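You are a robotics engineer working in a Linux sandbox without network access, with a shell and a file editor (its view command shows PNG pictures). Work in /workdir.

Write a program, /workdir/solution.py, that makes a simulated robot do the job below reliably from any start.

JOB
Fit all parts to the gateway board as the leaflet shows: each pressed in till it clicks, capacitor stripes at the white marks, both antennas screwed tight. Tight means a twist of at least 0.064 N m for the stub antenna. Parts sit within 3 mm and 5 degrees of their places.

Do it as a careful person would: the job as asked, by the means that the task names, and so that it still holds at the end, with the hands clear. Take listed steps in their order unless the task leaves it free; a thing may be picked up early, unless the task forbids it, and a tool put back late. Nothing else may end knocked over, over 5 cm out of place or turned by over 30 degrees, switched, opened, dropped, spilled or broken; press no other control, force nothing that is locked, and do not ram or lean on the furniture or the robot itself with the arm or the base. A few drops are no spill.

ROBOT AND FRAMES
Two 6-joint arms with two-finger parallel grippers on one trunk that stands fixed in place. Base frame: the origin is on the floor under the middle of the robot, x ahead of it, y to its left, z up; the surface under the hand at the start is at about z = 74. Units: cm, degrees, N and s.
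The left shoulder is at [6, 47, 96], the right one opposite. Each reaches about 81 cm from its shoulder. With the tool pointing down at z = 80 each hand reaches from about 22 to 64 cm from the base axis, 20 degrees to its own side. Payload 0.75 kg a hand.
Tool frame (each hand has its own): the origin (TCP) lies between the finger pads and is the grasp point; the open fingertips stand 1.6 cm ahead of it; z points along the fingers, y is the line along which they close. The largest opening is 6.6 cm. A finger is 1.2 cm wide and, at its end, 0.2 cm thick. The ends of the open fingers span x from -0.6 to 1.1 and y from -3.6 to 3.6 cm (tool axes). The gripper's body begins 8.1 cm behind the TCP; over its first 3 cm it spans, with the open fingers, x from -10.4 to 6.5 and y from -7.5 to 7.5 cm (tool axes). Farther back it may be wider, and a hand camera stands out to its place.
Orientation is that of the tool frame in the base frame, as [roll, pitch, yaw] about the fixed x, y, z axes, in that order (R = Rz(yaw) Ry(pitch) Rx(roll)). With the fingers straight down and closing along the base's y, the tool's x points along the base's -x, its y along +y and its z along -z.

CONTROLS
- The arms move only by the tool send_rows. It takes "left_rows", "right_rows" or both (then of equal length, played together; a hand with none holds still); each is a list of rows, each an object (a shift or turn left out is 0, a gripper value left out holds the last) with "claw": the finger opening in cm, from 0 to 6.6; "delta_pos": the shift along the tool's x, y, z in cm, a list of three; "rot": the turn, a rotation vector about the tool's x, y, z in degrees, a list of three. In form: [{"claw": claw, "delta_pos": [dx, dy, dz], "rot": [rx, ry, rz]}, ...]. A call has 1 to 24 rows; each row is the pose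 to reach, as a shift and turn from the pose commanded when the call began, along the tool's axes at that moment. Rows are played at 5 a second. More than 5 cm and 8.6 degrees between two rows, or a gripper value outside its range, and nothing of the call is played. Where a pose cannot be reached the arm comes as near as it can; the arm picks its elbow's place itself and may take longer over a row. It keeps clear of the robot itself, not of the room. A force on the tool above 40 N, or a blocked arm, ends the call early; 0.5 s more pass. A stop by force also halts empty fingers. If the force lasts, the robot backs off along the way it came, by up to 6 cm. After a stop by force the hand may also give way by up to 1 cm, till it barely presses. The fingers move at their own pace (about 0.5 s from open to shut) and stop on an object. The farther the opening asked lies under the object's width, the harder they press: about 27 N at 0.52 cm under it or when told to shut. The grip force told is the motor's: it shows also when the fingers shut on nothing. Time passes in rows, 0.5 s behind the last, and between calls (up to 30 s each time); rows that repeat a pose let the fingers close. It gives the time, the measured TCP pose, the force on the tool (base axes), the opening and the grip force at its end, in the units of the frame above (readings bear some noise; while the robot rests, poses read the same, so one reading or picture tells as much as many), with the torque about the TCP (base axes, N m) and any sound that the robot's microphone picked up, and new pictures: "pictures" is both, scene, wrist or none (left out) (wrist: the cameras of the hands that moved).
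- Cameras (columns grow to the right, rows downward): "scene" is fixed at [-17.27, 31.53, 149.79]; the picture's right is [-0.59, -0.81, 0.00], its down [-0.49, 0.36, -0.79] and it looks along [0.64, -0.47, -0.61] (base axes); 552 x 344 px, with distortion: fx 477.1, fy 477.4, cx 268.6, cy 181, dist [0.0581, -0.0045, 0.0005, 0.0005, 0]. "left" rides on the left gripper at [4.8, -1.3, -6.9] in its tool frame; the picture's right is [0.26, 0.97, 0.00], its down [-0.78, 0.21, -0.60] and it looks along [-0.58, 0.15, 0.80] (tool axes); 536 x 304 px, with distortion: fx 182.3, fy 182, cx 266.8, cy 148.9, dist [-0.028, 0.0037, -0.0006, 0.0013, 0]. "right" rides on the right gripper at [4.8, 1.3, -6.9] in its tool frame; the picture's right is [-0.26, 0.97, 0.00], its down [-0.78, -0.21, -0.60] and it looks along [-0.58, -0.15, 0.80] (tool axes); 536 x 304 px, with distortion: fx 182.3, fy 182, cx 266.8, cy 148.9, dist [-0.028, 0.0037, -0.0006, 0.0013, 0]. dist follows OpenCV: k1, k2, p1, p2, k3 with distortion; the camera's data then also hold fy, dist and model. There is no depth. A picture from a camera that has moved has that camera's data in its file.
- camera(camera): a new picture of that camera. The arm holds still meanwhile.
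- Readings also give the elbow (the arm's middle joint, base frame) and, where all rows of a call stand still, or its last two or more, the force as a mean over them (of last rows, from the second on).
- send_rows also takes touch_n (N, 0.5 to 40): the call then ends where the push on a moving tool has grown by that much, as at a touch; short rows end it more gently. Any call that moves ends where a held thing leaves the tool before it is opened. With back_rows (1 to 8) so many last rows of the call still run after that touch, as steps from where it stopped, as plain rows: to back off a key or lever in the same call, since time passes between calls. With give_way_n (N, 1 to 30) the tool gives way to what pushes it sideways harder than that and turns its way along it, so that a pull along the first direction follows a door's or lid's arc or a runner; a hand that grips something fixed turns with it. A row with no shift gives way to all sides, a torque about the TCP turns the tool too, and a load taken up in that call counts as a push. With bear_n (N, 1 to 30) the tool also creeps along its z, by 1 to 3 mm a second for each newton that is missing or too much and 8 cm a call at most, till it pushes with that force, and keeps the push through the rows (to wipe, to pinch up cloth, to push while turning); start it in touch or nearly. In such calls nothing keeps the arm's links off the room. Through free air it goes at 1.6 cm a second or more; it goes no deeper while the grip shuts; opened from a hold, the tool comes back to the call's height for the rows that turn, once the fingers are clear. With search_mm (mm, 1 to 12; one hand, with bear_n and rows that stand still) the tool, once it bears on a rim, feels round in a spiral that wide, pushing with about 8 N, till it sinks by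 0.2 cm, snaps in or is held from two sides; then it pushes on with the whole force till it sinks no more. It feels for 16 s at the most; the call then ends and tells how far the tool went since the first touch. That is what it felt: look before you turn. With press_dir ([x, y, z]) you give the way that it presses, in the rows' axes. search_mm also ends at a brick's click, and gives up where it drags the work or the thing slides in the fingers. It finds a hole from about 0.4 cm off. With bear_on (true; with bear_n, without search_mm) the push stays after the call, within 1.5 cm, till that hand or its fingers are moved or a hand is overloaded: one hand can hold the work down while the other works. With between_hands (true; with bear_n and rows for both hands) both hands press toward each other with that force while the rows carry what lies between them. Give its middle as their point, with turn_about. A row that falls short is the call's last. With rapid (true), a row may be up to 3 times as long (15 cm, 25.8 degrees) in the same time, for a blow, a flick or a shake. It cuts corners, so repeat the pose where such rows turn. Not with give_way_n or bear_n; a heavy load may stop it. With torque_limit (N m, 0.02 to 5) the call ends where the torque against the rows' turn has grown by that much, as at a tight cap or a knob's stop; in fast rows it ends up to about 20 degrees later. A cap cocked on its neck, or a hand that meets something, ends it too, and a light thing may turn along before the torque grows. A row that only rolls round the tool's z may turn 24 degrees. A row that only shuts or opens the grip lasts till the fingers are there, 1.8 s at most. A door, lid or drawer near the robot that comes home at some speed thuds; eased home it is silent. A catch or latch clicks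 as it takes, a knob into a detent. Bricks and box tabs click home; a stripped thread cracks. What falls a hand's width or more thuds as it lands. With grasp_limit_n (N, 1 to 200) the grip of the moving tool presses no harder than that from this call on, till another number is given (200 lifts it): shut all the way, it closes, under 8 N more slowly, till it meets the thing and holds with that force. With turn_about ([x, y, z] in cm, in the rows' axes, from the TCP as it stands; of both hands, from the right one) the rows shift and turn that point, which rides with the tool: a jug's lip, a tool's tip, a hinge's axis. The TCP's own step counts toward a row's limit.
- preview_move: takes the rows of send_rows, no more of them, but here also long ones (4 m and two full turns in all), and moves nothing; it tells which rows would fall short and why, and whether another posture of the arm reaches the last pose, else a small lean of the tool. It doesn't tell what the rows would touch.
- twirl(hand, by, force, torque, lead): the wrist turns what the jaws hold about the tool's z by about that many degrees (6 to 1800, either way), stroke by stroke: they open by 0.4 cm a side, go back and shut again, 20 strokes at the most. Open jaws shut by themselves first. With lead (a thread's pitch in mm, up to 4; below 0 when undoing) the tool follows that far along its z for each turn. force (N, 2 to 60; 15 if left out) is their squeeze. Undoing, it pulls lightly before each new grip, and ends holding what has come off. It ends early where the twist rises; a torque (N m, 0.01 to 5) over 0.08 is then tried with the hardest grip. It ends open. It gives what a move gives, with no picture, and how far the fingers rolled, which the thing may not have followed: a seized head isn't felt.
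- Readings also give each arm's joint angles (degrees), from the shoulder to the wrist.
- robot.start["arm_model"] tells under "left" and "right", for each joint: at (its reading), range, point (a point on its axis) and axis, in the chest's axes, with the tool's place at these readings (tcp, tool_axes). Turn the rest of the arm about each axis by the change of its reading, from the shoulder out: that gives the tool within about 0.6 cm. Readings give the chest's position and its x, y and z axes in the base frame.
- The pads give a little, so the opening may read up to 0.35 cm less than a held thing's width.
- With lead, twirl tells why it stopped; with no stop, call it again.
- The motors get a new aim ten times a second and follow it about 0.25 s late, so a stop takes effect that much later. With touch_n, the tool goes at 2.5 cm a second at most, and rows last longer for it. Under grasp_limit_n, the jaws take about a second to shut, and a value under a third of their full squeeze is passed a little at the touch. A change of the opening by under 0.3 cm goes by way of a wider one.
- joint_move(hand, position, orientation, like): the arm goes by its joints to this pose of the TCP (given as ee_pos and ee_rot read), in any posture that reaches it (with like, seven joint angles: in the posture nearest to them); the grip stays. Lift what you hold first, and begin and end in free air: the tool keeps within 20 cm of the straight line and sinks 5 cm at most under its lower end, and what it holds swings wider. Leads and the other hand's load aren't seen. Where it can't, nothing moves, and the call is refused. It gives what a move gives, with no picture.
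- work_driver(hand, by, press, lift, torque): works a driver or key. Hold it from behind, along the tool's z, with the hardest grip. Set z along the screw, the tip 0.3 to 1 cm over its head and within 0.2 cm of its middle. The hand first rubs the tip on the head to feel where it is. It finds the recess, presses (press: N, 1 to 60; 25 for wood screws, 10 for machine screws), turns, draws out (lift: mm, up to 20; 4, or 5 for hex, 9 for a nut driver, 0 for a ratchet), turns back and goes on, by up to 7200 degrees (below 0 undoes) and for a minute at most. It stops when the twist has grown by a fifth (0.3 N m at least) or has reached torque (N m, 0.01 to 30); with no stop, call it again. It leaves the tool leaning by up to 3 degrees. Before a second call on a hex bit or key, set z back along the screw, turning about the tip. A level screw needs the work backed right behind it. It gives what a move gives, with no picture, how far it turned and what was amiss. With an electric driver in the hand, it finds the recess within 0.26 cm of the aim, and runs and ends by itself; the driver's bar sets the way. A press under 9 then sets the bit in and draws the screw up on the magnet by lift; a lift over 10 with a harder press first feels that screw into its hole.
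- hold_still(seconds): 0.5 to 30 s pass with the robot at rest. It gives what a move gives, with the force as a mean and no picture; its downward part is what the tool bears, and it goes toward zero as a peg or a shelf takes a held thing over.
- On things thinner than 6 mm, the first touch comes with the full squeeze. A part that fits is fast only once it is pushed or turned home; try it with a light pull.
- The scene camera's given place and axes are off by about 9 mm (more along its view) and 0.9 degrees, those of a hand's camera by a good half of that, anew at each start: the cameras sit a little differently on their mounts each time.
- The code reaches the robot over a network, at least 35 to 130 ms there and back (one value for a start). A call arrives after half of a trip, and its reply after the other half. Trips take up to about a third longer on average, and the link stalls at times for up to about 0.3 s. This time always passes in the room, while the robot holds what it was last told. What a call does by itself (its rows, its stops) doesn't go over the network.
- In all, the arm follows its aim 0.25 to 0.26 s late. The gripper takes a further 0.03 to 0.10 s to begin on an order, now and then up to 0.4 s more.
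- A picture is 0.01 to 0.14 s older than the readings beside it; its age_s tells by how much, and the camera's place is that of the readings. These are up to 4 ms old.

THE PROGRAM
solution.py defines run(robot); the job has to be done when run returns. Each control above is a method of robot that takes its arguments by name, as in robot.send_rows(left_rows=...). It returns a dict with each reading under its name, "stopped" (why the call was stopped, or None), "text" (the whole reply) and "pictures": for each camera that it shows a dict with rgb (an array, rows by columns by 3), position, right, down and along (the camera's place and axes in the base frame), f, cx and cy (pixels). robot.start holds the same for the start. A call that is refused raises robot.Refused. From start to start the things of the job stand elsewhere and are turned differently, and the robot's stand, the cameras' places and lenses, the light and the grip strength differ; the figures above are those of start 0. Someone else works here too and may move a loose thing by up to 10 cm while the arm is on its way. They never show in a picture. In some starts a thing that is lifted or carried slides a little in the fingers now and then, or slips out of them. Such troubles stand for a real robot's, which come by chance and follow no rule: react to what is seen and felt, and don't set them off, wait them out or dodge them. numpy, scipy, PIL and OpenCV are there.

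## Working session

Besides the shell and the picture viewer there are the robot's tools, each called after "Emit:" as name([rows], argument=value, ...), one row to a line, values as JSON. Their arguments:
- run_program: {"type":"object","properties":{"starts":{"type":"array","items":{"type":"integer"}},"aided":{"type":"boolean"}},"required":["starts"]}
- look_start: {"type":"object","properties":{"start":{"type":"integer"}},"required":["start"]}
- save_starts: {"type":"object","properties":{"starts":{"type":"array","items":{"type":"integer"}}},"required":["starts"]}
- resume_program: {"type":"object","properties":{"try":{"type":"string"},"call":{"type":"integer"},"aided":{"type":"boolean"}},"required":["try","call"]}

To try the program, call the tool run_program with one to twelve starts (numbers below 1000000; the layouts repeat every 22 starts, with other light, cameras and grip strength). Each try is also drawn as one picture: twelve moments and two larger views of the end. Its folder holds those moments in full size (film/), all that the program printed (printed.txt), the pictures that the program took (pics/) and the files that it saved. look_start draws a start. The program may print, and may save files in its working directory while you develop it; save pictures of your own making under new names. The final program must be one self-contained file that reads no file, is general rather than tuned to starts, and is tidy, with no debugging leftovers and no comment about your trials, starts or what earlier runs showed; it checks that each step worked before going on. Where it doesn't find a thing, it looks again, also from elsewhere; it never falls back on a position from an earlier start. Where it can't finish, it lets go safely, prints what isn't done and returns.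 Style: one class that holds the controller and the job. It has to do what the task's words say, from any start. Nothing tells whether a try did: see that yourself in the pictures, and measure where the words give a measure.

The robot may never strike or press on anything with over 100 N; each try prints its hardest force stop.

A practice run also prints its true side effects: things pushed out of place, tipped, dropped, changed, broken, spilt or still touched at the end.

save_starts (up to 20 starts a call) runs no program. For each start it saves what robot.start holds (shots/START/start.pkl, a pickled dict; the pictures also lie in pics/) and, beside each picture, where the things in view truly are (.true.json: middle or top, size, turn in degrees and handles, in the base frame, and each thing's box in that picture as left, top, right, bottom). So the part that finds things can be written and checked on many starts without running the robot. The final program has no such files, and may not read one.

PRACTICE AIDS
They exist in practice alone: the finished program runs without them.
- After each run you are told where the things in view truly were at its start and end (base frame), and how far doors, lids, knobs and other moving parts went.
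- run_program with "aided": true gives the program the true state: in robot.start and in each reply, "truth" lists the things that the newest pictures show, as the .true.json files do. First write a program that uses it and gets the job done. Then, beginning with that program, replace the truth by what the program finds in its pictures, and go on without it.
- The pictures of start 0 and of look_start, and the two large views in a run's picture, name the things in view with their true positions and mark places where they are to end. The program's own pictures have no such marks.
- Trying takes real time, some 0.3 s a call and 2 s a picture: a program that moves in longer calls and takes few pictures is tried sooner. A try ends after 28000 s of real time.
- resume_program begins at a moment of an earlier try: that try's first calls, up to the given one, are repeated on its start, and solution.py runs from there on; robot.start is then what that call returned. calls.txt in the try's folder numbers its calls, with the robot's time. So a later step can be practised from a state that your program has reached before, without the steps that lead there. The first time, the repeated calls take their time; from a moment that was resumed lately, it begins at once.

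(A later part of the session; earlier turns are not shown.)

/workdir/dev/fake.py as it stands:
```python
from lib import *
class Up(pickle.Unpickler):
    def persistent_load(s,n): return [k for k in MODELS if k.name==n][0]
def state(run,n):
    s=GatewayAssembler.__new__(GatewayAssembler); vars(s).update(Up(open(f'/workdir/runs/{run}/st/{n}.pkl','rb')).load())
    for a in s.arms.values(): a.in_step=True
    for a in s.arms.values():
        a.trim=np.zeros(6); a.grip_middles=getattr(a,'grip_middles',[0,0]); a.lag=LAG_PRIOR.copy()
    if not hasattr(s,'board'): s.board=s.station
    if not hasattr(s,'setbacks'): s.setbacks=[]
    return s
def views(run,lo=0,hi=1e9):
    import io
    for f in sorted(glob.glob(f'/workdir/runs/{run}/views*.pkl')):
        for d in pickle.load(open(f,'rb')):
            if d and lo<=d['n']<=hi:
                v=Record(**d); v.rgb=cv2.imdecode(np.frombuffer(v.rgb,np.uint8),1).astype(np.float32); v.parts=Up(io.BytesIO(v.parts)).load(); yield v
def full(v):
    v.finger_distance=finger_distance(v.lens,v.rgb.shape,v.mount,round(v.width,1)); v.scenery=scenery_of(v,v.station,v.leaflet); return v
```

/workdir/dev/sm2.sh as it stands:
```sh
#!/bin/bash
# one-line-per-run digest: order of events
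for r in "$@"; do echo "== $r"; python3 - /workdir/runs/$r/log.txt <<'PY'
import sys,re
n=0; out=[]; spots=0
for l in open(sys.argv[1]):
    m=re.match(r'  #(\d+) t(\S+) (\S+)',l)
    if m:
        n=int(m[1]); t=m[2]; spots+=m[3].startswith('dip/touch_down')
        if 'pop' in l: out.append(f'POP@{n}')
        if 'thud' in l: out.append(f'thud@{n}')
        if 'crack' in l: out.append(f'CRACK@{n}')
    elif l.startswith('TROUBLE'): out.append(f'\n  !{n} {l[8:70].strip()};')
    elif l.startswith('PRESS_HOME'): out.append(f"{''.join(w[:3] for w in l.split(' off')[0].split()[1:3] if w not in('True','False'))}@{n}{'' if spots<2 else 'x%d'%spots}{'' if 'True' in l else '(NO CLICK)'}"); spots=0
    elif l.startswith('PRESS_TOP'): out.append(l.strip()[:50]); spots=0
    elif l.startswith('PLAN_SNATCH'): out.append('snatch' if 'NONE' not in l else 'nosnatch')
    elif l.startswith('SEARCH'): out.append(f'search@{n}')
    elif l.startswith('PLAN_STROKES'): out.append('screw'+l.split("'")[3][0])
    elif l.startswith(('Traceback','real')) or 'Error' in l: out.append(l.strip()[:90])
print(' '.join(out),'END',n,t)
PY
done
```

Emit:
run_program(starts=[22,23,24,26,27,28,29,30,31,32,34,41], aided=true)

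```text
start 22: the program ran to its end; ended at 2145 s after 1148 calls; force stops 1, the hardest at 40 N; side effects: none; picture: runs/028_start22/film.png
truly, at the start (base frame, cm): medium shield can middle [53.1, 21.1, 74.9], turned 135.0 degrees; small shield can middle [39.7, -47.1, 74.6], turned 29.0 degrees; long shield can middle [44.9, 11.2, 75.0], turned -87.0 degrees; heat sink middle [61.7, -70.5, 75.4], turned -7.0 degrees; heat sink middle [27.8, -9.3, 75.0], turned -2.0 degrees; blade fuse middle [55.3, -55.4, 74.7], turned -122.0 degrees; blade fuse middle [57.4, -8.4, 74.6], turned -84.0 degrees; three-way terminal plug middle [66.3, -35.7, 75.2], turned 34.0 degrees; four-way terminal plug middle [68.8, -16.5, 75.2], turned -12.0 degrees; five-way terminal plug middle [46.3, -75.4, 75.2], turned 38.0 degrees; plug-in relay middle [34.9, 0.3, 75.7], turned 88.0 degrees; plug-in relay middle [29.4, -61.6, 75.7], turned 65.0 degrees; plug-in relay middle [33.6, -20.5, 75.7], turned 96.0 degrees; capacitor middle [66.4, -48.9, 75.1], turned -135.0 degrees; capacitor middle [33.8, -40.4, 75.1], turned -65.0 degrees; radio card middle [65.9, -59.2, 74.8], turned 134.0 degrees
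truly, at the end (base frame, cm): medium shield can middle [58.8, -19.0, 77.2], turned 90.0 degrees; small shield can middle [58.8, -24.2, 77.2], turned 180.0 degrees; long shield can middle [58.8, -30.2, 77.2], turned -90.0 degrees; heat sink middle [53.0, -21.2, 77.9], turned 88.0 degrees; heat sink middle [53.0, -26.6, 77.9], turned 90.0 degrees; three-way terminal plug middle [46.9, -13.4, 78.0], turned -89.0 degrees; four-way terminal plug middle [47.0, -17.5, 77.9], turned -90.0 degrees; five-way terminal plug middle [46.9, -22.3, 78.0], turned -90.0 degrees; plug-in relay middle [47.4, -37.2, 78.5], turned -90.0 degrees; plug-in relay middle [47.4, -32.0, 78.5], turned 90.0 degrees; plug-in relay middle [47.4, -34.6, 78.5], turned -90.0 degrees; capacitor middle [52.9, -13.1, 77.9], turned -90.0 degrees; capacitor middle [53.0, -16.5, 77.8], turned -90.0 degrees; radio card middle [53.0, -31.8, 78.6], turned -90.0 degrees; radio card middle [53.0, -36.4, 78.6], turned -90.0 degrees; stub antenna middle [59.0, -37.0, 79.9], turned 153.0 degrees
All parts clicked in, and both antennas are tight.
t 2144.8 seated 19

start 23: the program ran to its end; ended at 3126 s after 1749 calls; force stops 0; side effects: none; picture: runs/028_start23/film.png
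truly, at the start (base frame, cm): medium shield can middle [49.6, 20.3, 74.6], turned -151.0 degrees; small shield can middle [44.0, -75.7, 75.0], turned 128.0 degrees; long shield can middle [60.8, 3.9, 74.9], turned 37.0 degrees; heat sink middle [67.7, -52.5, 75.0], turned -16.0 degrees; heat sink middle [49.5, 3.3, 75.5], turned -75.0 degrees; blade fuse middle [30.9, -31.5, 74.2], turned 113.0 degrees; blade fuse middle [35.8, -38.5, 74.2], turned -142.0 degrees; three-way terminal plug middle [33.3, -64.0, 75.2], turned -55.0 degrees; four-way terminal plug middle [55.7, 18.9, 75.2], turned -78.0 degrees; five-way terminal plug middle [63.0, -42.1, 75.2], turned -118.0 degrees; plug-in relay middle [53.7, -3.9, 76.2], turned 158.0 degrees; plug-in relay middle [46.7, -47.5, 75.2], turned 90.0 degrees; plug-in relay middle [62.1, -6.4, 75.7], turned -148.0 degrees; capacitor middle [51.3, -52.6, 76.2], turned 26.0 degrees; capacitor middle [30.6, -51.6, 75.1], turned 127.0 degrees; radio card middle [50.7, -59.5, 75.1], turned -103.0 degrees
truly, at the end (base frame, cm): medium shield can middle [52.8, -23.8, 77.7], turned -97.0 degrees; small shield can middle [52.2, -29.0, 77.7], turned -96.0 degrees; long shield can middle [51.6, -35.0, 77.7], turned -97.0 degrees; heat sink middle [46.8, -25.4, 78.4], turned 83.0 degrees; heat sink middle [46.2, -30.8, 78.4], turned -96.0 degrees; three-way terminal plug middle [41.6, -17.0, 78.4], turned -96.0 degrees; four-way terminal plug middle [41.1, -21.1, 78.5], turned -96.0 degrees; five-way terminal plug middle [40.6, -25.9, 78.4], turned -96.0 degrees; plug-in relay middle [40.0, -35.5, 79.0], turned -96.0 degrees; plug-in relay middle [39.4, -40.7, 79.0], turned 84.0 degrees; plug-in relay middle [39.7, -38.1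, 79.0], turned -96.0 degrees; capacitor middle [47.2, -20.7, 78.3], turned -96.0 degrees; capacitor middle [47.7, -17.4, 78.3], turned -96.0 degrees; radio card middle [47.5, -36.5, 78.0], turned -94.0 degrees; radio card middle [47.5, -41.4, 77.7], turned -85.0 degrees; stub antenna middle [54.5, -40.4, 76.5], turned -81.0 degrees
ENOUGH
t 3126.3 seated 15

start 24: the program ran to its end; ended at 1816 s after 935 calls; force stops 1, the hardest at 40 N; side effects: none; picture: runs/028_start24/film.png
truly, at the start (base frame, cm): medium shield can middle [36.1, 17.8, 74.6], turned -134.0 degrees; small shield can middle [46.8, -54.0, 75.1], turned 144.0 degrees; long shield can middle [27.5, 2.3, 74.6], turned -160.0 degrees; heat sink middle [34.5, -59.7, 75.0], turned 116.0 degrees; heat sink middle [61.9, -13.0, 75.0], turned 52.0 degrees; blade fuse middle [60.6, -38.3, 74.2], turned 34.0 degrees; blade fuse middle [52.1, -13.4, 74.6], turned -59.0 degrees; three-way terminal plug middle [33.6, -27.6, 75.2], turned -117.0 degrees; four-way terminal plug middle [50.8, -2.2, 75.7], turned 89.0 degrees; five-way terminal plug middle [66.3, -66.8, 75.2], turned -57.0 degrees; plug-in relay middle [51.0, 18.7, 75.7], turned 62.0 degrees; plug-in relay middle [29.8, -76.5, 75.7], turned 0.0 degrees; plug-in relay middle [44.7, 11.0, 76.3], turned 179.0 degrees; capacitor middle [57.2, -61.6, 75.6], turned -26.0 degrees; capacitor middle [51.4, -53.3, 75.6], turned -14.0 degrees; radio card middle [51.1, -47.4, 75.3], turned 80.0 degrees
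truly, at the end (base frame, cm): medium shield can middle [53.8, -24.0, 77.2], turned -91.0 degrees; small shield can middle [53.8, -29.2, 77.2], turned -179.0 degrees; long shield can middle [53.8, -35.2, 77.2], turned 90.0 degrees; heat sink middle [48.0, -26.2, 77.9], turned 90.0 degrees; heat sink middle [48.0, -31.6, 77.9], turned 90.0 degrees; blade fuse middle [42.4, -31.6, 77.8], turned -90.0 degrees; blade fuse middle [42.3, -34.2, 77.8], turned 90.0 degrees; three-way terminal plug middle [41.9, -18.5, 77.9], turned -90.0 degrees; four-way terminal plug middle [41.9, -22.5, 78.0], turned -90.0 degrees; five-way terminal plug middle [41.9, -27.4, 78.0], turned -90.0 degrees; plug-in relay middle [42.3, -42.2, 78.5], turned 90.0 degrees; plug-in relay middle [42.3, -39.6, 78.5], turned 90.0 degrees; plug-in relay middle [42.3, -37.0, 78.5], turned 90.0 degrees; capacitor middle [48.0, -21.5, 77.9], turned -90.0 degrees; capacitor middle [47.9, -18.1, 77.8], turned -90.0 degrees; radio card middle [48.0, -36.8, 78.6], turned -90.0 degrees
All parts clicked in, and both antennas are tight.
t 1816.2 seated 19

start 26: the program ran to its end; ended at 2016 s after 1012 calls; force stops 0; side effects: none; picture: runs/028_start26/film.png
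truly, at the start (base frame, cm): medium shield can middle [39.2, 14.5, 74.6], turned -100.0 degrees; small shield can middle [59.4, -71.0, 75.1], turned 154.0 degrees; long shield can middle [68.3, -41.8, 74.6], turned 142.0 degrees; heat sink middle [30.4, -54.4, 75.0], turned 57.0 degrees; heat sink middle [59.6, 16.9, 75.3], turned 85.0 degrees; blade fuse middle [75.4, -52.5, 74.2], turned -115.0 degrees; blade fuse middle [50.4, 5.2, 74.7], turned 151.0 degrees; three-way terminal plug middle [57.9, -60.6, 75.7], turned -63.0 degrees; four-way terminal plug middle [51.0, 11.3, 75.7], turned -104.0 degrees; five-way terminal plug middle [74.5, -45.2, 75.2], turned -43.0 degrees; plug-in relay middle [34.3, -19.8, 75.7], turned 170.0 degrees; plug-in relay middle [56.5, -50.3, 76.2], turned -45.0 degrees; plug-in relay middle [37.5, -33.5, 75.7], turned -165.0 degrees; capacitor middle [61.4, -51.3, 76.5], turned -94.0 degrees; capacitor middle [53.0, -46.9, 75.1], turned 92.0 degrees; radio card middle [37.8, -63.1, 74.6], turned -25.0 degrees
truly, at the end (base frame, cm): medium shield can middle [58.8, -24.0, 77.2], turned -91.0 degrees; small shield can middle [58.8, -29.2, 77.2], turned -90.0 degrees; long shield can middle [58.8, -35.2, 77.2], turned -91.0 degrees; heat sink middle [53.0, -31.6, 77.9], turned 90.0 degrees; heat sink middle [53.0, -26.2, 77.9], turned -90.0 degrees; blade fuse middle [47.3, -31.6, 77.8], turned 90.0 degrees; blade fuse middle [47.3, -34.2, 77.8], turned 90.0 degrees; three-way terminal plug middle [46.9, -18.4, 77.9], turned -90.0 degrees; four-way terminal plug middle [46.9, -22.5, 77.9], turned -90.0 degrees; five-way terminal plug middle [46.9, -27.3, 78.0], turned -90.0 degrees; plug-in relay middle [47.3, -42.2, 78.5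], turned -90.0 degrees; plug-in relay middle [47.3, -37.0, 78.5], turned -90.0 degrees; plug-in relay middle [47.3, -39.6, 78.5], turned -90.0 degrees; capacitor middle [53.0, -18.1, 77.9], turned -90.0 degrees; capacitor middle [53.1, -21.5, 77.9], turned -90.0 degrees; radio card middle [53.0, -36.8, 78.6], turned -90.0 degrees
All parts clicked in, and both antennas are tight.
t 2015.7 seated 19

start 27: the program ran to its end; ended at 2773 s after 1448 calls; force stops 0; side effects: none; picture: runs/028_start27/film.png
truly, at the start (base frame, cm): medium shield can middle [69.8, -26.5, 74.6], turned -134.0 degrees; small shield can middle [51.0, -79.6, 75.1], turned 122.0 degrees; long shield can middle [68.3, -11.6, 74.6], turned 27.0 degrees; heat sink middle [66.4, -83.6, 75.0], turned 139.0 degrees; heat sink middle [30.1, -21.0, 75.0], turned 88.0 degrees; blade fuse middle [25.9, -62.5, 74.2], turned -50.0 degrees; blade fuse middle [42.6, -28.2, 74.6], turned -13.0 degrees; three-way terminal plug middle [70.0, -36.4, 75.2], turned 76.0 degrees; four-way terminal plug middle [38.0, -14.1, 75.2], turned -117.0 degrees; five-way terminal plug middle [58.9, -68.4, 75.7], turned -129.0 degrees; plug-in relay middle [51.0, -1.3, 76.2], turned 72.0 degrees; plug-in relay middle [41.2, -82.8, 75.7], turned -106.0 degrees; plug-in relay middle [54.9, 14.1, 75.7], turned -67.0 degrees; capacitor middle [65.1, -63.6, 75.1], turned -10.0 degrees; capacitor middle [55.9, -58.6, 76.2], turned -45.0 degrees; radio card middle [30.2, -74.7, 74.6], turned -112.0 degrees
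truly, at the end (base frame, cm): medium shield can middle [58.8, -29.0, 77.2], turned -90.0 degrees; small shield can middle [58.8, -34.2, 77.2], turned -90.0 degrees; long shield can middle [58.8, -40.2, 77.2], turned -90.0 degrees; heat sink middle [53.0, -31.2, 77.9], turned -91.0 degrees; heat sink middle [53.0, -36.6, 77.9], turned -91.0 degrees; three-way terminal plug middle [46.9, -23.4, 77.9], turned -90.0 degrees; four-way terminal plug middle [46.9, -27.6, 78.0], turned -90.0 degrees; five-way terminal plug middle [46.9, -32.3, 78.0], turned -91.0 degrees; plug-in relay middle [47.3, -42.0, 78.6], turned 90.0 degrees; plug-in relay middle [47.3, -44.6, 78.5], turned -90.0 degrees; plug-in relay middle [47.3, -47.2, 78.6], turned 90.0 degrees; capacitor middle [52.9, -23.1, 77.9], turned -90.0 degrees; capacitor middle [53.0, -26.5, 77.9], turned -90.0 degrees; radio card middle [53.0, -41.8, 78.7], turned -90.0 degrees; radio card middle [53.0, -46.5, 78.6], turned -90.0 degrees; stub antenna middle [59.0, -47.0, 79.9], turned -49.0 degrees
All parts clicked in, and both antennas are tight.
t 2772.6 seated 19

start 28: the program ran to its end; ended at 1751 s after 873 calls; force stops 0; side effects: none; picture: runs/028_start28/film.png
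truly, at the start (base frame, cm): medium shield can middle [47.3, -1.2, 75.1], turned 84.0 degrees; small shield can middle [64.7, -34.9, 74.6], turned -103.0 degrees; long shield can middle [62.6, -27.0, 74.6], turned 171.0 degrees; heat sink middle [51.5, -58.6, 75.5], turned -20.0 degrees; heat sink middle [31.6, 4.9, 75.0], turned -167.0 degrees; blade fuse middle [62.1, -42.5, 74.2], turned 3.0 degrees; three-way terminal plug middle [46.1, -56.9, 75.7], turned 15.0 degrees; four-way terminal plug middle [61.9, -11.8, 75.2], turned -142.0 degrees; five-way terminal plug middle [40.5, -69.6, 75.7], turned -145.0 degrees; plug-in relay middle [45.0, 4.9, 76.2], turned 30.0 degrees; plug-in relay middle [26.6, -48.3, 75.7], turned -86.0 degrees; plug-in relay middle [34.6, -2.3, 75.7], turned 160.0 degrees; capacitor middle [68.8, -54.3, 75.1], turned 104.0 degrees; capacitor middle [61.0, -47.5, 75.1], turned 13.0 degrees; radio card middle [29.9, -36.5, 74.6], turned 16.0 degrees; radio card middle [52.8, -9.2, 75.1], turned 7.0 degrees
truly, at the end (base frame, cm): medium shield can middle [53.8, -24.0, 77.2], turned 90.0 degrees; small shield can middle [53.8, -29.2, 77.2], turned -90.0 degrees; long shield can middle [53.8, -35.2, 77.2], turned -90.0 degrees; heat sink middle [48.0, -31.6, 77.9], turned -90.0 degrees; heat sink middle [48.0, -26.2, 77.9], turned -91.0 degrees; three-way terminal plug middle [41.9, -18.4, 77.9], turned -90.0 degrees; four-way terminal plug middle [41.9, -22.5, 77.9], turned -91.0 degrees; five-way terminal plug middle [41.9, -27.3, 77.9], turned -90.0 degrees; plug-in relay middle [42.3, -37.0, 78.6], turned -90.0 degrees; plug-in relay middle [42.3, -39.6, 78.5], turned 90.0 degrees; capacitor middle [47.9, -21.5, 77.8],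 turned -90.0 degrees; capacitor middle [47.9, -18.1, 77.9], turned -90.0 degrees; radio card middle [48.0, -36.8, 78.6], turned -90.0 degrees; stub antenna middle [54.0, -18.0, 79.9], turned -102.0 degrees; stub antenna middle [54.0, -42.0, 79.9], turned -4.0 degrees; gateway board middle [48.0, -30.0, 77.3], turned -90.0 degrees
All parts clicked in, and both antennas are tight.
t 1751.2 seated 19

start 29: the program ran to its end; ended at 2142 s after 1039 calls; force stops 0; side effects: none; picture: runs/028_start29/film.png
truly, at the start (base frame, cm): medium shield can middle [59.6, 11.5, 74.9], turned 180.0 degrees; small shield can middle [64.2, -18.4, 74.6], turned -1.0 degrees; long shield can middle [32.1, -0.2, 74.6], turned 78.0 degrees; heat sink middle [63.4, -30.2, 75.0], turned -149.0 degrees; heat sink middle [44.0, 14.9, 75.5], turned 74.0 degrees; blade fuse middle [62.7, -45.6, 74.2], turned 168.0 degrees; blade fuse middle [54.8, 4.5, 74.7], turned -25.0 degrees; three-way terminal plug middle [65.6, -41.8, 75.2], turned 151.0 degrees; four-way terminal plug middle [35.3, 24.1, 75.2], turned -147.0 degrees; five-way terminal plug middle [42.3, -67.4, 74.7], turned 22.0 degrees; plug-in relay middle [29.4, -9.6, 75.7], turned -87.0 degrees; plug-in relay middle [28.6, -46.7, 75.7], turned -180.0 degrees; plug-in relay middle [24.4, 6.0, 75.7], turned 1.0 degrees; capacitor middle [56.7, -44.1, 75.6], turned 132.0 degrees; capacitor middle [37.1, -37.1, 75.1], turned 135.0 degrees; radio card middle [52.2, -52.6, 75.1], turned 93.0 degrees
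truly, at the end (base frame, cm): medium shield can middle [53.8, -14.0, 77.2], turned -90.0 degrees; small shield can middle [53.8, -19.2, 77.2], turned 0.0 degrees; long shield can middle [53.8, -25.2, 77.2], turned 90.0 degrees; heat sink middle [48.0, -21.6, 77.9], turned 90.0 degrees; heat sink middle [48.0, -16.2, 77.9], turned -90.0 degrees; blade fuse middle [42.4, -21.6, 77.8], turned -90.0 degrees; blade fuse middle [42.4, -24.2, 77.8], turned 90.0 degrees; three-way terminal plug middle [41.9, -8.4, 78.0], turned -90.0 degrees; four-way terminal plug middle [41.9, -12.5, 78.0], turned -89.0 degrees; five-way terminal plug middle [42.0, -17.3, 77.9], turned -90.0 degrees; plug-in relay middle [42.4, -29.6, 78.5], turned -90.0 degrees; plug-in relay middle [42.4, -27.0, 78.5], turned 90.0 degrees; plug-in relay middle [42.4, -32.2, 78.5], turned -90.0 degrees; capacitor middle [47.9, -11.5, 77.9], turned -90.0 degrees; capacitor middle [48.0, -8.1, 77.8], turned -90.0 degrees; radio card middle [48.0, -26.8, 78.6], turned -90.0 degrees
All parts clicked in, and both antennas are tight.
t 2141.9 seated 19

start 30: the program ran to its end; ended at 2018 s after 1067 calls; force stops 0; side effects: none; picture: runs/028_start30/film.png
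truly, at the start (base frame, cm): medium shield can middle [29.1, -24.8, 74.6], turned -45.0 degrees; small shield can middle [49.5, -57.8, 75.1], turned 164.0 degrees; long shield can middle [30.1, -8.8, 74.6], turned -95.0 degrees; heat sink middle [56.0, -48.2, 75.5], turned -98.0 degrees; heat sink middle [53.3, -7.2, 75.5], turned -149.0 degrees; blade fuse middle [27.0, -43.9, 74.2], turned -7.0 degrees; blade fuse middle [62.7, -31.5, 74.2], turned -125.0 degrees; three-way terminal plug middle [40.5, -69.2, 75.7], turned -20.0 degrees; four-way terminal plug middle [36.1, 9.9, 75.2], turned -158.0 degrees; five-way terminal plug middle [65.0, -46.2, 75.2], turned 98.0 degrees; plug-in relay middle [53.5, 14.7, 76.2], turned 48.0 degrees; plug-in relay middle [69.2, -68.4, 75.7], turned 178.0 degrees; plug-in relay middle [63.9, -15.3, 75.7], turned 67.0 degrees; capacitor middle [65.3, -56.3, 75.1], turned -126.0 degrees; capacitor middle [50.5, -48.9, 76.2], turned -75.0 degrees; radio card middle [64.5, -68.5, 74.6], turned -100.0 degrees
truly, at the end (base frame, cm): medium shield can middle [53.8, -24.0, 77.2], turned 90.0 degrees; small shield can middle [53.8, -29.2, 77.2], turned 1.0 degrees; long shield can middle [53.8, -35.2, 77.2], turned -90.0 degrees; heat sink middle [48.0, -26.2, 77.9], turned 90.0 degrees; heat sink middle [48.0, -31.6, 77.9], turned -90.0 degrees; blade fuse middle [42.3, -31.6, 77.8], turned -90.0 degrees; blade fuse middle [42.3, -34.2, 77.8], turned 90.0 degrees; three-way terminal plug middle [41.9, -18.5, 78.0], turned -90.0 degrees; four-way terminal plug middle [41.9, -22.6, 77.9], turned -90.0 degrees; five-way terminal plug middle [41.9, -27.3, 77.9], turned -90.0 degrees; plug-in relay middle [42.3, -39.6, 78.5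], turned -90.0 degrees; plug-in relay middle [42.3, -37.0, 78.5], turned -90.0 degrees; plug-in relay middle [42.3, -42.2, 78.5], turned -90.0 degrees; capacitor middle [48.0, -18.1, 77.8], turned -90.0 degrees; capacitor middle [47.9, -21.5, 77.8], turned -90.0 degrees; radio card middle [48.0, -36.9, 78.6], turned -90.0 degrees
All parts clicked in, and both antennas are tight.
t 2017.7 seated 19

start 31: the program ran to its end; ended at 2008 s after 1054 calls; force stops 0; side effects: none; picture: runs/028_start31/film.png
truly, at the start (base frame, cm): medium shield can middle [34.1, 17.4, 74.6], turned 127.0 degrees; small shield can middle [29.5, -60.9, 74.6], turned 38.0 degrees; long shield can middle [64.3, -24.9, 74.6], turned 66.0 degrees; heat sink middle [65.0, -37.6, 75.0], turned 2.0 degrees; heat sink middle [52.7, 18.6, 75.5], turned 87.0 degrees; blade fuse middle [62.1, -17.7, 74.2], turned -81.0 degrees; blade fuse middle [25.9, -17.7, 74.2], turned -78.0 degrees; three-way terminal plug middle [33.8, -25.0, 75.2], turned 34.0 degrees; four-way terminal plug middle [52.3, -1.8, 75.7], turned -30.0 degrees; five-way terminal plug middle [30.9, -42.7, 75.2], turned 28.0 degrees; plug-in relay middle [37.2, -1.1, 75.2], turned -67.0 degrees; plug-in relay middle [75.4, -48.0, 75.7], turned 8.0 degrees; plug-in relay middle [33.8, -1.8, 75.7], turned -79.0 degrees; capacitor middle [58.8, -40.6, 75.1], turned 166.0 degrees; capacitor middle [27.9, -29.7, 75.1], turned 62.0 degrees; radio card middle [52.8, -55.8, 75.1], turned -123.0 degrees
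truly, at the end (base frame, cm): medium shield can middle [53.8, -19.0, 77.2], turned 90.0 degrees; small shield can middle [53.8, -24.2, 77.2], turned -90.0 degrees; long shield can middle [53.8, -30.2, 77.2], turned 90.0 degrees; heat sink middle [48.0, -21.2, 77.9], turned -90.0 degrees; heat sink middle [48.0, -26.6, 77.9], turned 90.0 degrees; blade fuse middle [42.3, -26.6, 77.8], turned -90.0 degrees; blade fuse middle [42.4, -29.2, 77.8], turned -90.0 degrees; three-way terminal plug middle [41.9, -13.5, 77.9], turned -90.0 degrees; four-way terminal plug middle [41.9, -17.6, 77.9], turned -89.0 degrees; five-way terminal plug middle [41.9, -22.4, 78.0], turned -90.0 degrees; plug-in relay middle [42.3, -37.2, 78.5], turned -90.0 degrees; plug-in relay middle [42.3, -32.0, 78.5], turned 90.0 degrees; plug-in relay middle [42.3, -34.6, 78.5], turned -90.0 degrees; capacitor middle [48.0, -16.5, 77.9], turned -90.0 degrees; capacitor middle [47.9, -13.1, 77.8], turned -90.0 degrees; radio card middle [48.0, -31.9, 78.6], turned -90.0 degrees
All parts clicked in, and both antennas are tight.
t 2008.1 seated 19

start 32: the program ran to its end; ended at 721 s after 208 calls; force stops 0; side effects: none; picture: runs/028_start32/film.png
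truly, at the start (base frame, cm): medium shield can middle [33.5, 13.1, 74.6], turned 105.0 degrees; small shield can middle [30.5, -55.0, 74.6], turned -62.0 degrees; long shield can middle [65.7, -8.2, 74.6], turned -140.0 degrees; heat sink middle [55.0, -53.0, 75.5], turned -178.0 degrees; heat sink middle [58.5, 8.7, 75.5], turned -88.0 degrees; blade fuse middle [65.2, -42.3, 74.2], turned -14.0 degrees; blade fuse middle [68.2, -17.5, 74.2], turned 88.0 degrees; three-way terminal plug middle [48.9, -63.8, 75.7], turned -146.0 degrees; four-way terminal plug middle [56.6, 1.6, 75.7], turned 43.0 degrees; five-way terminal plug middle [69.1, -28.2, 75.2], turned 104.0 degrees; plug-in relay middle [43.8, 27.0, 75.7], turned 20.0 degrees; plug-in relay middle [51.2, -68.6, 76.2], turned 0.0 degrees; plug-in relay middle [54.6, 24.8, 75.2], turned 167.0 degrees; capacitor middle [60.5, -53.1, 76.4], turned -90.0 degrees; capacitor middle [35.3, -41.9, 75.1], turned 73.0 degrees; radio card middle [35.9, -74.9, 74.6], turned 137.0 degrees
truly, at the end (base frame, cm): long shield can middle [75.2, -9.0, 74.6], turned -109.0 degrees; heat sink middle [55.0, -53.0, 75.5], turned -178.0 degrees; heat sink middle [58.5, 8.7, 75.5], turned -88.0 degrees; blade fuse middle [65.2, -42.3, 74.2], turned -14.0 degrees; three-way terminal plug middle [48.9, -63.8, 75.7], turned -146.0 degrees; four-way terminal plug middle [56.6, 1.6, 75.7], turned 43.0 degrees; five-way terminal plug middle [69.1, -28.2, 75.2], turned 104.0 degrees; plug-in relay middle [43.8, 27.0, 75.7], turned 20.0 degrees; plug-in relay middle [51.2, -68.6, 76.2], turned 0.0 degrees; plug-in relay middle [54.6, 24.8, 75.2], turned 167.0 degrees; capacitor middle [60.5, -53.1, 76.4], turned -90.0 degrees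; radio card middle [35.9, -74.9, 74.6], turned 137.0 degrees; radio card middle [43.6, -2.2, 74.6], turned 104.0 degrees; stub antenna middle [48.5, -3.7, 77.4], turned -90.0 degrees; stub antenna middle [48.5, -59.9, 77.4], turned -90.0 degrees; gateway board middle [53.0, -25.0, 77.3], turned -90.0 degrees
ENOUGH
t 720.5 seated 2

start 34: the program ran to its end; ended at 2048 s after 1010 calls; force stops 0; side effects: none; picture: runs/028_start34/film.png
truly, at the start (base frame, cm): medium shield can middle [46.0, 19.6, 75.1], turned -47.0 degrees; small shield can middle [61.7, -29.3, 74.6], turned -33.0 degrees; long shield can middle [53.2, 15.2, 75.1], turned -45.0 degrees; heat sink middle [27.4, -21.3, 75.0], turned -155.0 degrees; heat sink middle [31.1, 7.6, 75.0], turned 180.0 degrees; blade fuse middle [45.8, -31.9, 74.7], turned 82.0 degrees; blade fuse middle [37.5, 8.9, 74.2], turned -35.0 degrees; three-way terminal plug middle [34.1, -16.9, 75.2], turned 20.0 degrees; four-way terminal plug middle [57.9, 23.1, 75.7], turned 174.0 degrees; five-way terminal plug middle [33.8, -28.3, 75.2], turned -136.0 degrees; plug-in relay middle [30.8, 27.3, 75.7], turned 178.0 degrees; plug-in relay middle [49.3, -39.2, 76.2], turned 50.0 degrees; plug-in relay middle [30.2, -10.8, 75.7], turned 63.0 degrees; capacitor middle [51.8, -35.8, 75.6], turned -81.0 degrees; capacitor middle [53.3, -29.8, 75.6], turned 0.0 degrees; radio card middle [54.6, -45.3, 75.1], turned -166.0 degrees
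truly, at the end (base frame, cm): medium shield can middle [53.8, -4.0, 77.2], turned -88.0 degrees; small shield can middle [53.8, -9.2, 77.2], turned -90.0 degrees; long shield can middle [53.8, -15.2, 77.2], turned -90.0 degrees; heat sink middle [48.0, -11.6, 77.9], turned 90.0 degrees; heat sink middle [48.0, -6.2, 77.9], turned 90.0 degrees; blade fuse middle [42.4, -11.6, 77.9], turned 90.0 degrees; blade fuse middle [42.3, -14.2, 77.8], turned 90.0 degrees; three-way terminal plug middle [41.9, 1.6, 78.0], turned -91.0 degrees; four-way terminal plug middle [41.9, -2.4, 78.0], turned -90.0 degrees; five-way terminal plug middle [41.9, -7.3, 77.9], turned -90.0 degrees; plug-in relay middle [42.4, -22.1, 78.5], turned -90.0 degrees; plug-in relay middle [42.4, -17.0, 78.5], turned 90.0 degrees; plug-in relay middle [42.4, -19.6, 78.5], turned 90.0 degrees; capacitor middle [48.0, -1.5, 77.8], turned -90.0 degrees; capacitor middle [48.0, 1.9, 77.8], turned -90.0 degrees; radio card middle [48.0, -16.8, 78.6], turned -90.0 degrees
All parts clicked in, and both antennas are tight.
t 2048.0 seated 19

start 41: the program ran to its end; ended at 3120 s after 1679 calls; force stops 0; side effects: gate antenna is still touched; picture: runs/028_start41/film.png
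truly, at the start (base frame, cm): medium shield can middle [28.3, 16.9, 74.6], turned 145.0 degrees; small shield can middle [49.2, -81.0, 74.6], turned 120.0 degrees; long shield can middle [63.3, -39.6, 74.6], turned 18.0 degrees; heat sink middle [39.4, -74.4, 75.4], turned -19.0 degrees; heat sink middle [31.6, -15.9, 75.0], turned 26.0 degrees; blade fuse middle [63.9, -33.1, 74.2], turned -160.0 degrees; blade fuse middle [64.9, -21.0, 74.2], turned -58.0 degrees; three-way terminal plug middle [46.3, -72.4, 75.7], turned -96.0 degrees; four-way terminal plug middle [48.8, -0.6, 75.7], turned 89.0 degrees; five-way terminal plug middle [59.6, -48.5, 75.6], turned -4.0 degrees; plug-in relay middle [58.5, -2.0, 76.2], turned -158.0 degrees; plug-in relay middle [25.9, -51.1, 75.7], turned 25.0 degrees; plug-in relay middle [46.9, 17.9, 75.7], turned -25.0 degrees; capacitor middle [66.4, -63.0, 75.1], turned 26.0 degrees; capacitor middle [29.9, -47.3, 75.1], turned 28.0 degrees; radio card middle [39.4, -55.5, 74.9], turned -64.0 degrees
truly, at the end (base frame, cm): medium shield can middle [53.8, -23.5, 77.6], turned -91.0 degrees; small shield can middle [53.8, -28.7, 77.5], turned -180.0 degrees; long shield can middle [53.8, -34.7, 77.4], turned 89.0 degrees; heat sink middle [48.0, -31.1, 78.1], turned 90.0 degrees; three-way terminal plug middle [42.0, -17.9, 78.4], turned -89.0 degrees; four-way terminal plug middle [41.9, -22.0, 78.3], turned -90.0 degrees; five-way terminal plug middle [41.9, -26.8, 78.2], turned -90.0 degrees; plug-in relay middle [42.4, -36.5, 78.7], turned -90.0 degrees; plug-in relay middle [42.3, -39.1, 78.6], turned 90.0 degrees; plug-in relay middle [42.4, -41.7, 78.5], turned 90.0 degrees; capacitor middle [48.0, -21.0,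 78.3], turned -90.0 degrees; capacitor middle [48.1, -17.6, 78.4], turned -90.0 degrees; radio card middle [48.0, -36.3, 78.7], turned -90.0 degrees; radio card middle [48.0, -40.9, 78.6], turned -90.0 degrees; stub antenna middle [53.5, -18.1, 81.3], turned 155.0 degrees; stub antenna middle [54.0, -41.5, 79.9], turned 50.0 degrees
ENOUGH
t 3120.4 seated 18
```

```bash
cd /workdir; cp -r src src_v6; dev/sm2.sh 028_start{22,23,24,26,27,28,29,30,31,32,34,41} | cut -c1-330
```

```text
== 028_start22
smacan@84 medcan@116 POP@117 PRESS_TOP ('small can', np.True_, []) (0.5s) PRESS_TOP ('medium can', True, ['snap']) (0.4s) search@153 search@160 search@166 search@171 loncan@207 heasin@230 heasin@257 redfus@300 
  !303 the right arm did not get where it was sent; snatch 
  !320 the blue fuse is not gripped as it should be; snatch blufus@362 snatch 4-wplu@405 3-wplu@431 5-wplu@459 rel@486 rel@513 rel@540 
  !572 the capacitor does not sit in the hand as planned; cap@596 cap@643 orarad@668 purrad@713 ant@741 screwr 
  !934 the antenna does not go into ANT1; ant@990x11 screwr real 3861.886219739914 cpu 254.710796086 mem 320 END 1148 2144.8
== 028_start23
smacan@76(NO CLICK) PRESS_TOP ('small can', True, ['snap']) (0.5s) loncan@123 medcan@165 heasin@185 heasin@208 blufus@236 redfus@257 5-wplu@282 3-wplu@310 4-wplu@361 rel@386 
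  !465 the relay does not go into K2; rel@516x7 search@522 rel@578 
  !608 the capacitor does not sit in the hand as planned; cap@643x2 cap@673x2 
  !758 the orange radio card does not go into M1; orarad@823x10(NO CLICK) orarad@850x2(NO CLICK) 
  !873 the orange radio card does not go into M1; orarad@911x3(NO CLICK) PRESS_TOP ('orange radio card', False, []) (0.5s) 
  !963 the purple radio card has shifted in the fingers; purrad@996x2(NO CLICK) 
  !999 the purple radio card has shifted in the fingers; purrad@1033(NO CLICK) PRESS_TOP ('purple radio card', False, []) (0.5s) search@1050 orarad@1090(NO CLICK) PRESS_TOP ('orange radio card', False, []) (0.5s) purrad@1162(NO CLICK) purrad@1178(NO CLICK) PRESS_TOP ('purple radio card', False, []) (0.4s) search@1195 purrad@1235
  !1611 the antenna is not between the fingers; ant@1647x3 screwr 
  !1685 the antenna is not between the fingers; search@1690 ant@1728 screwr 
  !1749 the antenna is not between the fingers; real 4988.244074821472 cpu 359.931529627 mem 251 END 1749 3126.3
== 028_start24
loncan@64 medcan@104 smacan@131 heasin@153 heasin@176 
  !193 the right arm was stopped: stopped in row 1 (right hand): the; redfus@222 snatch blufus@272 5-wplu@298 3-wplu@323 4-wplu@349 rel@375 rel@401 rel@448 
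  !462 the capacitor does not sit in the hand as planned; 
  !482 the capacitor does not sit in the hand as planned; cap@525x2 cap@562x2 orarad@598 purrad@640 ant@660 screwr ant@809 screwr real 3359.0779762268066 cpu 209.155858421 mem 314 END 935 1816.2
== 028_start26
loncan@73 medcan@112 smacan@138 heasin@159 heasin@198 snatch redfus@239 blufus@280 snatch 5-wplu@326 3-wplu@352 4-wplu@395 rel@423 rel@460x2 rel@483 
  !497 the capacitor does not sit in the hand as planned; cap@599x2 cap@630 orarad@655 search@661 purrad@702 ant@725 screwr ant@877 screwr real 3651.8283920288086 cpu 210.537639834 mem 283 END 1012 2015.7
== 028_start27

  !71 the long can has shifted in the fingers; loncan@99x2 medcan@122 smacan@146 heasin@172 heasin@250x6(NO CLICK) PRESS_TOP ('heat sink', False, []) (0.5s) heasin@283 search@303 search@308 search@312 search@315 search@319 search@321 redfus@360 search@368 snatch blufus@411 4-wplu@436 5-wplu@465 search@472 search@478 search@481 s
  !703 the capacitor does not go into C2; 
  !812 the capacitor does not go into C2; cap@913x16 cap@952 purrad@994 orarad@1029(NO CLICK) orarad@1051x2(NO CLICK) orarad@1064(NO CLICK) 
  !1077 the orange radio card has shifted in the fingers; orarad@1108x2 ant@1170x5 screwr ant@1320 screwr real 4794.661258459091 cpu 449.252791122 mem 324 END 1448 2772.6
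== 028_start28
loncan@67 smacan@88 medcan@112 heasin@136 heasin@166x2 blufus@210 redfus@250 4-wplu@276 5-wplu@300 3-wplu@324 rel@350 rel@374 rel@396 cap@467 cap@495 orarad@534 purrad@563 ant@586 screwr ant@740 screwr real 3220.3202996253967 cpu 220.528591644 mem 274 END 873 1751.2
== 028_start29
smacan@68 loncan@115 medcan@139 heasin@163 heasin@202 redfus@243 snatch blufus@302 3-wplu@327 5-wplu@353 4-wplu@377 rel@418 rel@444 rel@473 cap@509 
  !557 the capacitor does not sit in the hand as planned; cap@603 
  !633 the right arm did not get where it was sent; orarad@665 purrad@710 ant@734 screwr ant@887 screwr real 3763.18283700943 cpu 226.273972335 mem 260 END 1039 2141.9
== 028_start30
medcan@70 loncan@93 smacan@115 heasin@139 heasin@159 blufus@205x3(NO CLICK) PRESS_TOP ('blue fuse', False, []) (0.5s) redfus@257 search@269 search@277 blufus@326 5-wplu@354 4-wplu@388 3-wplu@434x3 rel@476 rel@508x2 
  !593 the relay does not go into K3; rel@621x7 cap@653 cap@679 purrad@741 orarad@767 ant@790 screwr ant@934 screwr real 3800.111489057541 cpu 257.866481764 mem 251 END 1067 2017.7
== 028_start31
loncan@67 smacan@89 POP@131 medcan@131(NO CLICK) PRESS_TOP ('medium can', True, ['snap']) (0.5s) heasin@189 search@195 heasin@214 snatch redfus@274 snatch blufus@335 3-wplu@360 5-wplu@387 4-wplu@413 rel@439 rel@463 rel@504x2(NO CLICK) rel@520(NO CLICK) rel@534(NO CLICK) 
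  !537 the relay has shifted in the fingers; rel@569 cap@631 cap@673 orarad@722 purrad@749 ant@769 screwr search@904 ant@924 screwr real 3534.6883323192596 cpu 236.482314008 mem 357 END 1054 2008.1
== 028_start32
smacan@66 medcan@85 search@95 nosnatch 
  !98 no way to grasp the long can; nosnatch 
  !101 no way to grasp the long can; nosnatch 
  !104 no way to grasp the long can; nosnatch 
  !107 no way to grasp the long can; nosnatch 
  !112 no way to grasp the long can; nosnatch 
  !116 no way to grasp the long can; search@120 search@125 search@159 search@189 nosnatch 
  !193 no way to grasp the long can; nosnatch 
  !196 no way to grasp the long can; nosnatch 
  !199 no way to grasp the long can; nosnatch 
  !202 no way to grasp the long can; nosnatch 
  !205 no way to grasp the long can; nosnatch 
  !208 no way to grasp the long can; real 1278.2504472732544 cpu 165.067417264 mem 254 END 208 720.5
== 028_start34
smacan@67 loncan@111 medcan@155 heasin@178 heasin@203 blufus@253 snatch redfus@294 5-wplu@320 3-wplu@345 4-wplu@374 rel@393 rel@415 rel@455 
  !465 the capacitor does not sit in the hand as planned; cap@536x2 search@545 search@551 search@560 
  !575 the capacitor does not sit in the hand as planned; cap@605 orarad@629 purrad@675 ant@704x2 screwl ant@885 screwr real 3678.7933917045593 cpu 231.765341576 mem 269 END 1010 2048.0
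== 028_start41
smacan@73 loncan@103(NO CLICK) PRESS_TOP ('long can', False, []) (0.6s) medcan@157 loncan@183 heasin@208 heasin@232 redfus@274 snatch blufus@377 3-wplu@402 4-wplu@427 5-wplu@451 rel@498x3 rel@524 rel@566 cap@663 search@690 cap@733(NO CLICK) cap@748 snatch 
  !808 the purple radio card has shifted in the fingers; purrad@876x5(NO CLICK) 
  !879 the purple radio card has shifted in the fingers; 
  !898 the right arm did not get where it was sent; purrad@932(NO CLICK) PRESS_TOP ('purple radio card', False, []) (0.5s) 
  !986 the orange radio card has shifted in the fingers; orarad@1040x6(NO CLICK) 
  !1043 the orange radio card has shifted in the fingers; 
  !1084 the orange radio card has shifted in the fingers; orarad@1120x3(NO CLICK) PRESS_TOP ('orange radio card', False, []) (0.7s) search@1144 orarad@1191 purrad@1218 ant@1249x2 screwr 
  !1432 the antenna has shifted in the fingers; 
  !1518 the antenna does not go into ANT1; 
  !1623 the antenna does not go into ANT1; 
  !1679 the antenna has shifted in the fingers; real 5147.833911418915 cpu 383.99423709 mem 254 END 1679 3120.4
```

```bash
cd /workdir; ls; wc -l src/*; cat build.sh; ls dev | tr '\n' ' '; cat dev/sm2.sh; cat dev/cl.sh; cat dev/t70.py
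```

```text
__pycache__
build.sh
dev
mont.py
pics
runs
shots
solution.py
src
src_v1
src_v2
src_v3
src_v4
src_v5
src_v6
start0
up.py
v
   184 src/a_geo.py
   296 src/b_model.py
   171 src/b_parts.py
   203 src/c_see.py
   451 src/d_fit.py
   112 src/e_plan.py
   302 src/m_motion.py
   172 src/n_calibrate.py
   124 src/o_find.py
   151 src/p_plan.py
   265 src/q_handle.py
    68 src/r_screw.py
   160 src/s_job.py
     4 src/z_run.py
  2663 total
#!/bin/bash
# build.sh [dev scripts...]: with scripts, a development build; without, the final program
cd /workdir
if [ $# -gt 0 ]; then cat src/[a-y]_*.py dev/dbg.py "$@" > solution.py; else cat src/[a-z]_*.py > solution.py; fi
python -m py_compile solution.py && wc -l solution.py
D6a.pkl R92.pkl R93.pkl ba1.py ba2.py ba3.py base0.py cal.pkl cal0.py cal1.py cal2.py cal_012_start13.pkl cal_012_start3.pkl cal_013_start0.pkl cal_013_start1.pkl cal_013_start14.pkl cal_013_start2.pkl cal_013_start7.pkl cal_013_start9.pkl cl.sh col.npy cols0.pkl cols1.pkl crops.pkl crops.py dbg.py ds.py e1.py e2.py e3.py e30.py e31.py e32.py e33.py e34.py e4.py ed.py fake.py fing.pkl fing.py fits0.pkl fits1.pkl geo.py held0.pkl held1.pkl learn.py lib.py log.txt map1.py map2.py map3.py o0.txt o1.txt phys0.py rect.pkl sm.sh sm2.sh stations.pkl t1.py t10.py t100.py t101.py t102.py t103.py t104.py t105.py t106.py t107.py t108.py t109.py t11.py t110.py t111.py t112.py t113.py t114.py t115.py t12.py t13.py t14.py t15.py t16.py t17.py t18.py t19.py t2.py t20.py t21.py t22.py t23.py t24.py t25.py t26.py t27.py t28.py t29.py t3.py t30.py t31.py t32.py t33.py t34.py t35.py t36.py t4.py t40.py t41.py t42.py t43.py t44.py t45.py t46.py t47.py t48.py t49.py t5.py t50.py t51.py t52.py t53.py t54.py t55.py t56.py t57.py t58.py t59.py t5b.py t6.py t60.py t61.py t62.py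 t63.py t64.py t65.py t66.py t67.py t68.py t69.py t7.py t70.py t71.py t72.py t73.py t74.py t75.py t76.py t77.py t78.py t79.py t8.py t80.py t81.py t82.py t83.py t84.py t85.py t9.py t90.py t91.py t92.py t93.py t94.py t95.py t96.py t97.py t98.py t99.py trk.py tt.py x1.py x10.py x11.py x12.py x13.py x2.py x3.py x4.py x5.py x6.py x7.py x8.py x9.py #!/bin/bash
# one-line-per-run digest: order of events
for r in "$@"; do echo "== $r"; python3 - /workdir/runs/$r/log.txt <<'PY'
import sys,re
n=0; out=[]; spots=0
for l in open(sys.argv[1]):
    m=re.match(r'  #(\d+) t(\S+) (\S+)',l)
    if m:
        n=int(m[1]); t=m[2]; spots+=m[3].startswith('dip/touch_down')
        if 'pop' in l: out.append(f'POP@{n}')
        if 'thud' in l: out.append(f'thud@{n}')
        if 'crack' in l: out.append(f'CRACK@{n}')
    elif l.startswith('TROUBLE'): out.append(f'\n  !{n} {l[8:70].strip()};')
    elif l.startswith('PRESS_HOME'): out.append(f"{''.join(w[:3] for w in l.split(' off')[0].split()[1:3] if w not in('True','False'))}@{n}{'' if spots<2 else 'x%d'%spots}{'' if 'True' in l else '(NO CLICK)'}"); spots=0
    elif l.startswith('PRESS_TOP'): out.append(l.strip()[:50]); spots=0
    elif l.startswith('PLAN_SNATCH'): out.append('snatch' if 'NONE' not in l else 'nosnatch')
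    elif l.startswith('SEARCH'): out.append(f'search@{n}')
    elif l.startswith('PLAN_STROKES'): out.append('screw'+l.split("'")[3][0])
    elif l.startswith(('Traceback','real')) or 'Error' in l: out.append(l.strip()[:90])
print(' '.join(out),'END',n,t)
PY
done
#!/bin/bash
# cl.sh RUN from to: the calls' log
awk -v a=$2 -v b=$3 '/^  #/{n=substr($1,2)+0} n>=a&&n<=b' /workdir/runs/$1/log.txt | sed -E 's/np.float64//g; s/  */ /g; s/-0\. /0 /g; s/\. / /g; s/\.\]/]/g; s/\[ /[/g; s/ t[0-9.]+ / /; s/array//; s/\([0-9.]+s\)//' | cut -c1-${4:-170}
from fake import *
import sys
# changes in the truth over a run: t70.py RUN index,...
idx=[int(x) for x in sys.argv[2].split(',')]; last=None
names=None
for v in views(sys.argv[1],*[int(x) for x in sys.argv[3:5]]):
    T=v.truth or []
    row=[(t['name'].split()[0][:5],t['centre'],round(t['yaw']),t.get('tilt',0)) for t in T if any(k in t['name'] for k in KEYS)] if False else None
    want=[t for t in T if t['name'] in [ ['medium shield can','small shield can','long shield can','three-way terminal plug','four-way terminal plug','five-way terminal plug','plug-in relay','capacitor','blade fuse','heat sink','radio card'][i] for i in idx]]
    row={ (t['name'],j):(t['centre'],round(t['yaw']),t.get('tilt',0)) for j,t in enumerate(want) for j in [sum(u['name']==t['name'] for u in want[:j])]}
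    last=last or {}
    ch={k:x for k,x in row.items() if last.get(k)!=x}
    if ch: print(v.n,v.tag.split('/')[1],' '.join(f"{k[0][:5]}{k[1]} {x[0]} {x[1]} t{x[2]}" for k,x in ch.items()))
    last.update(row)
```

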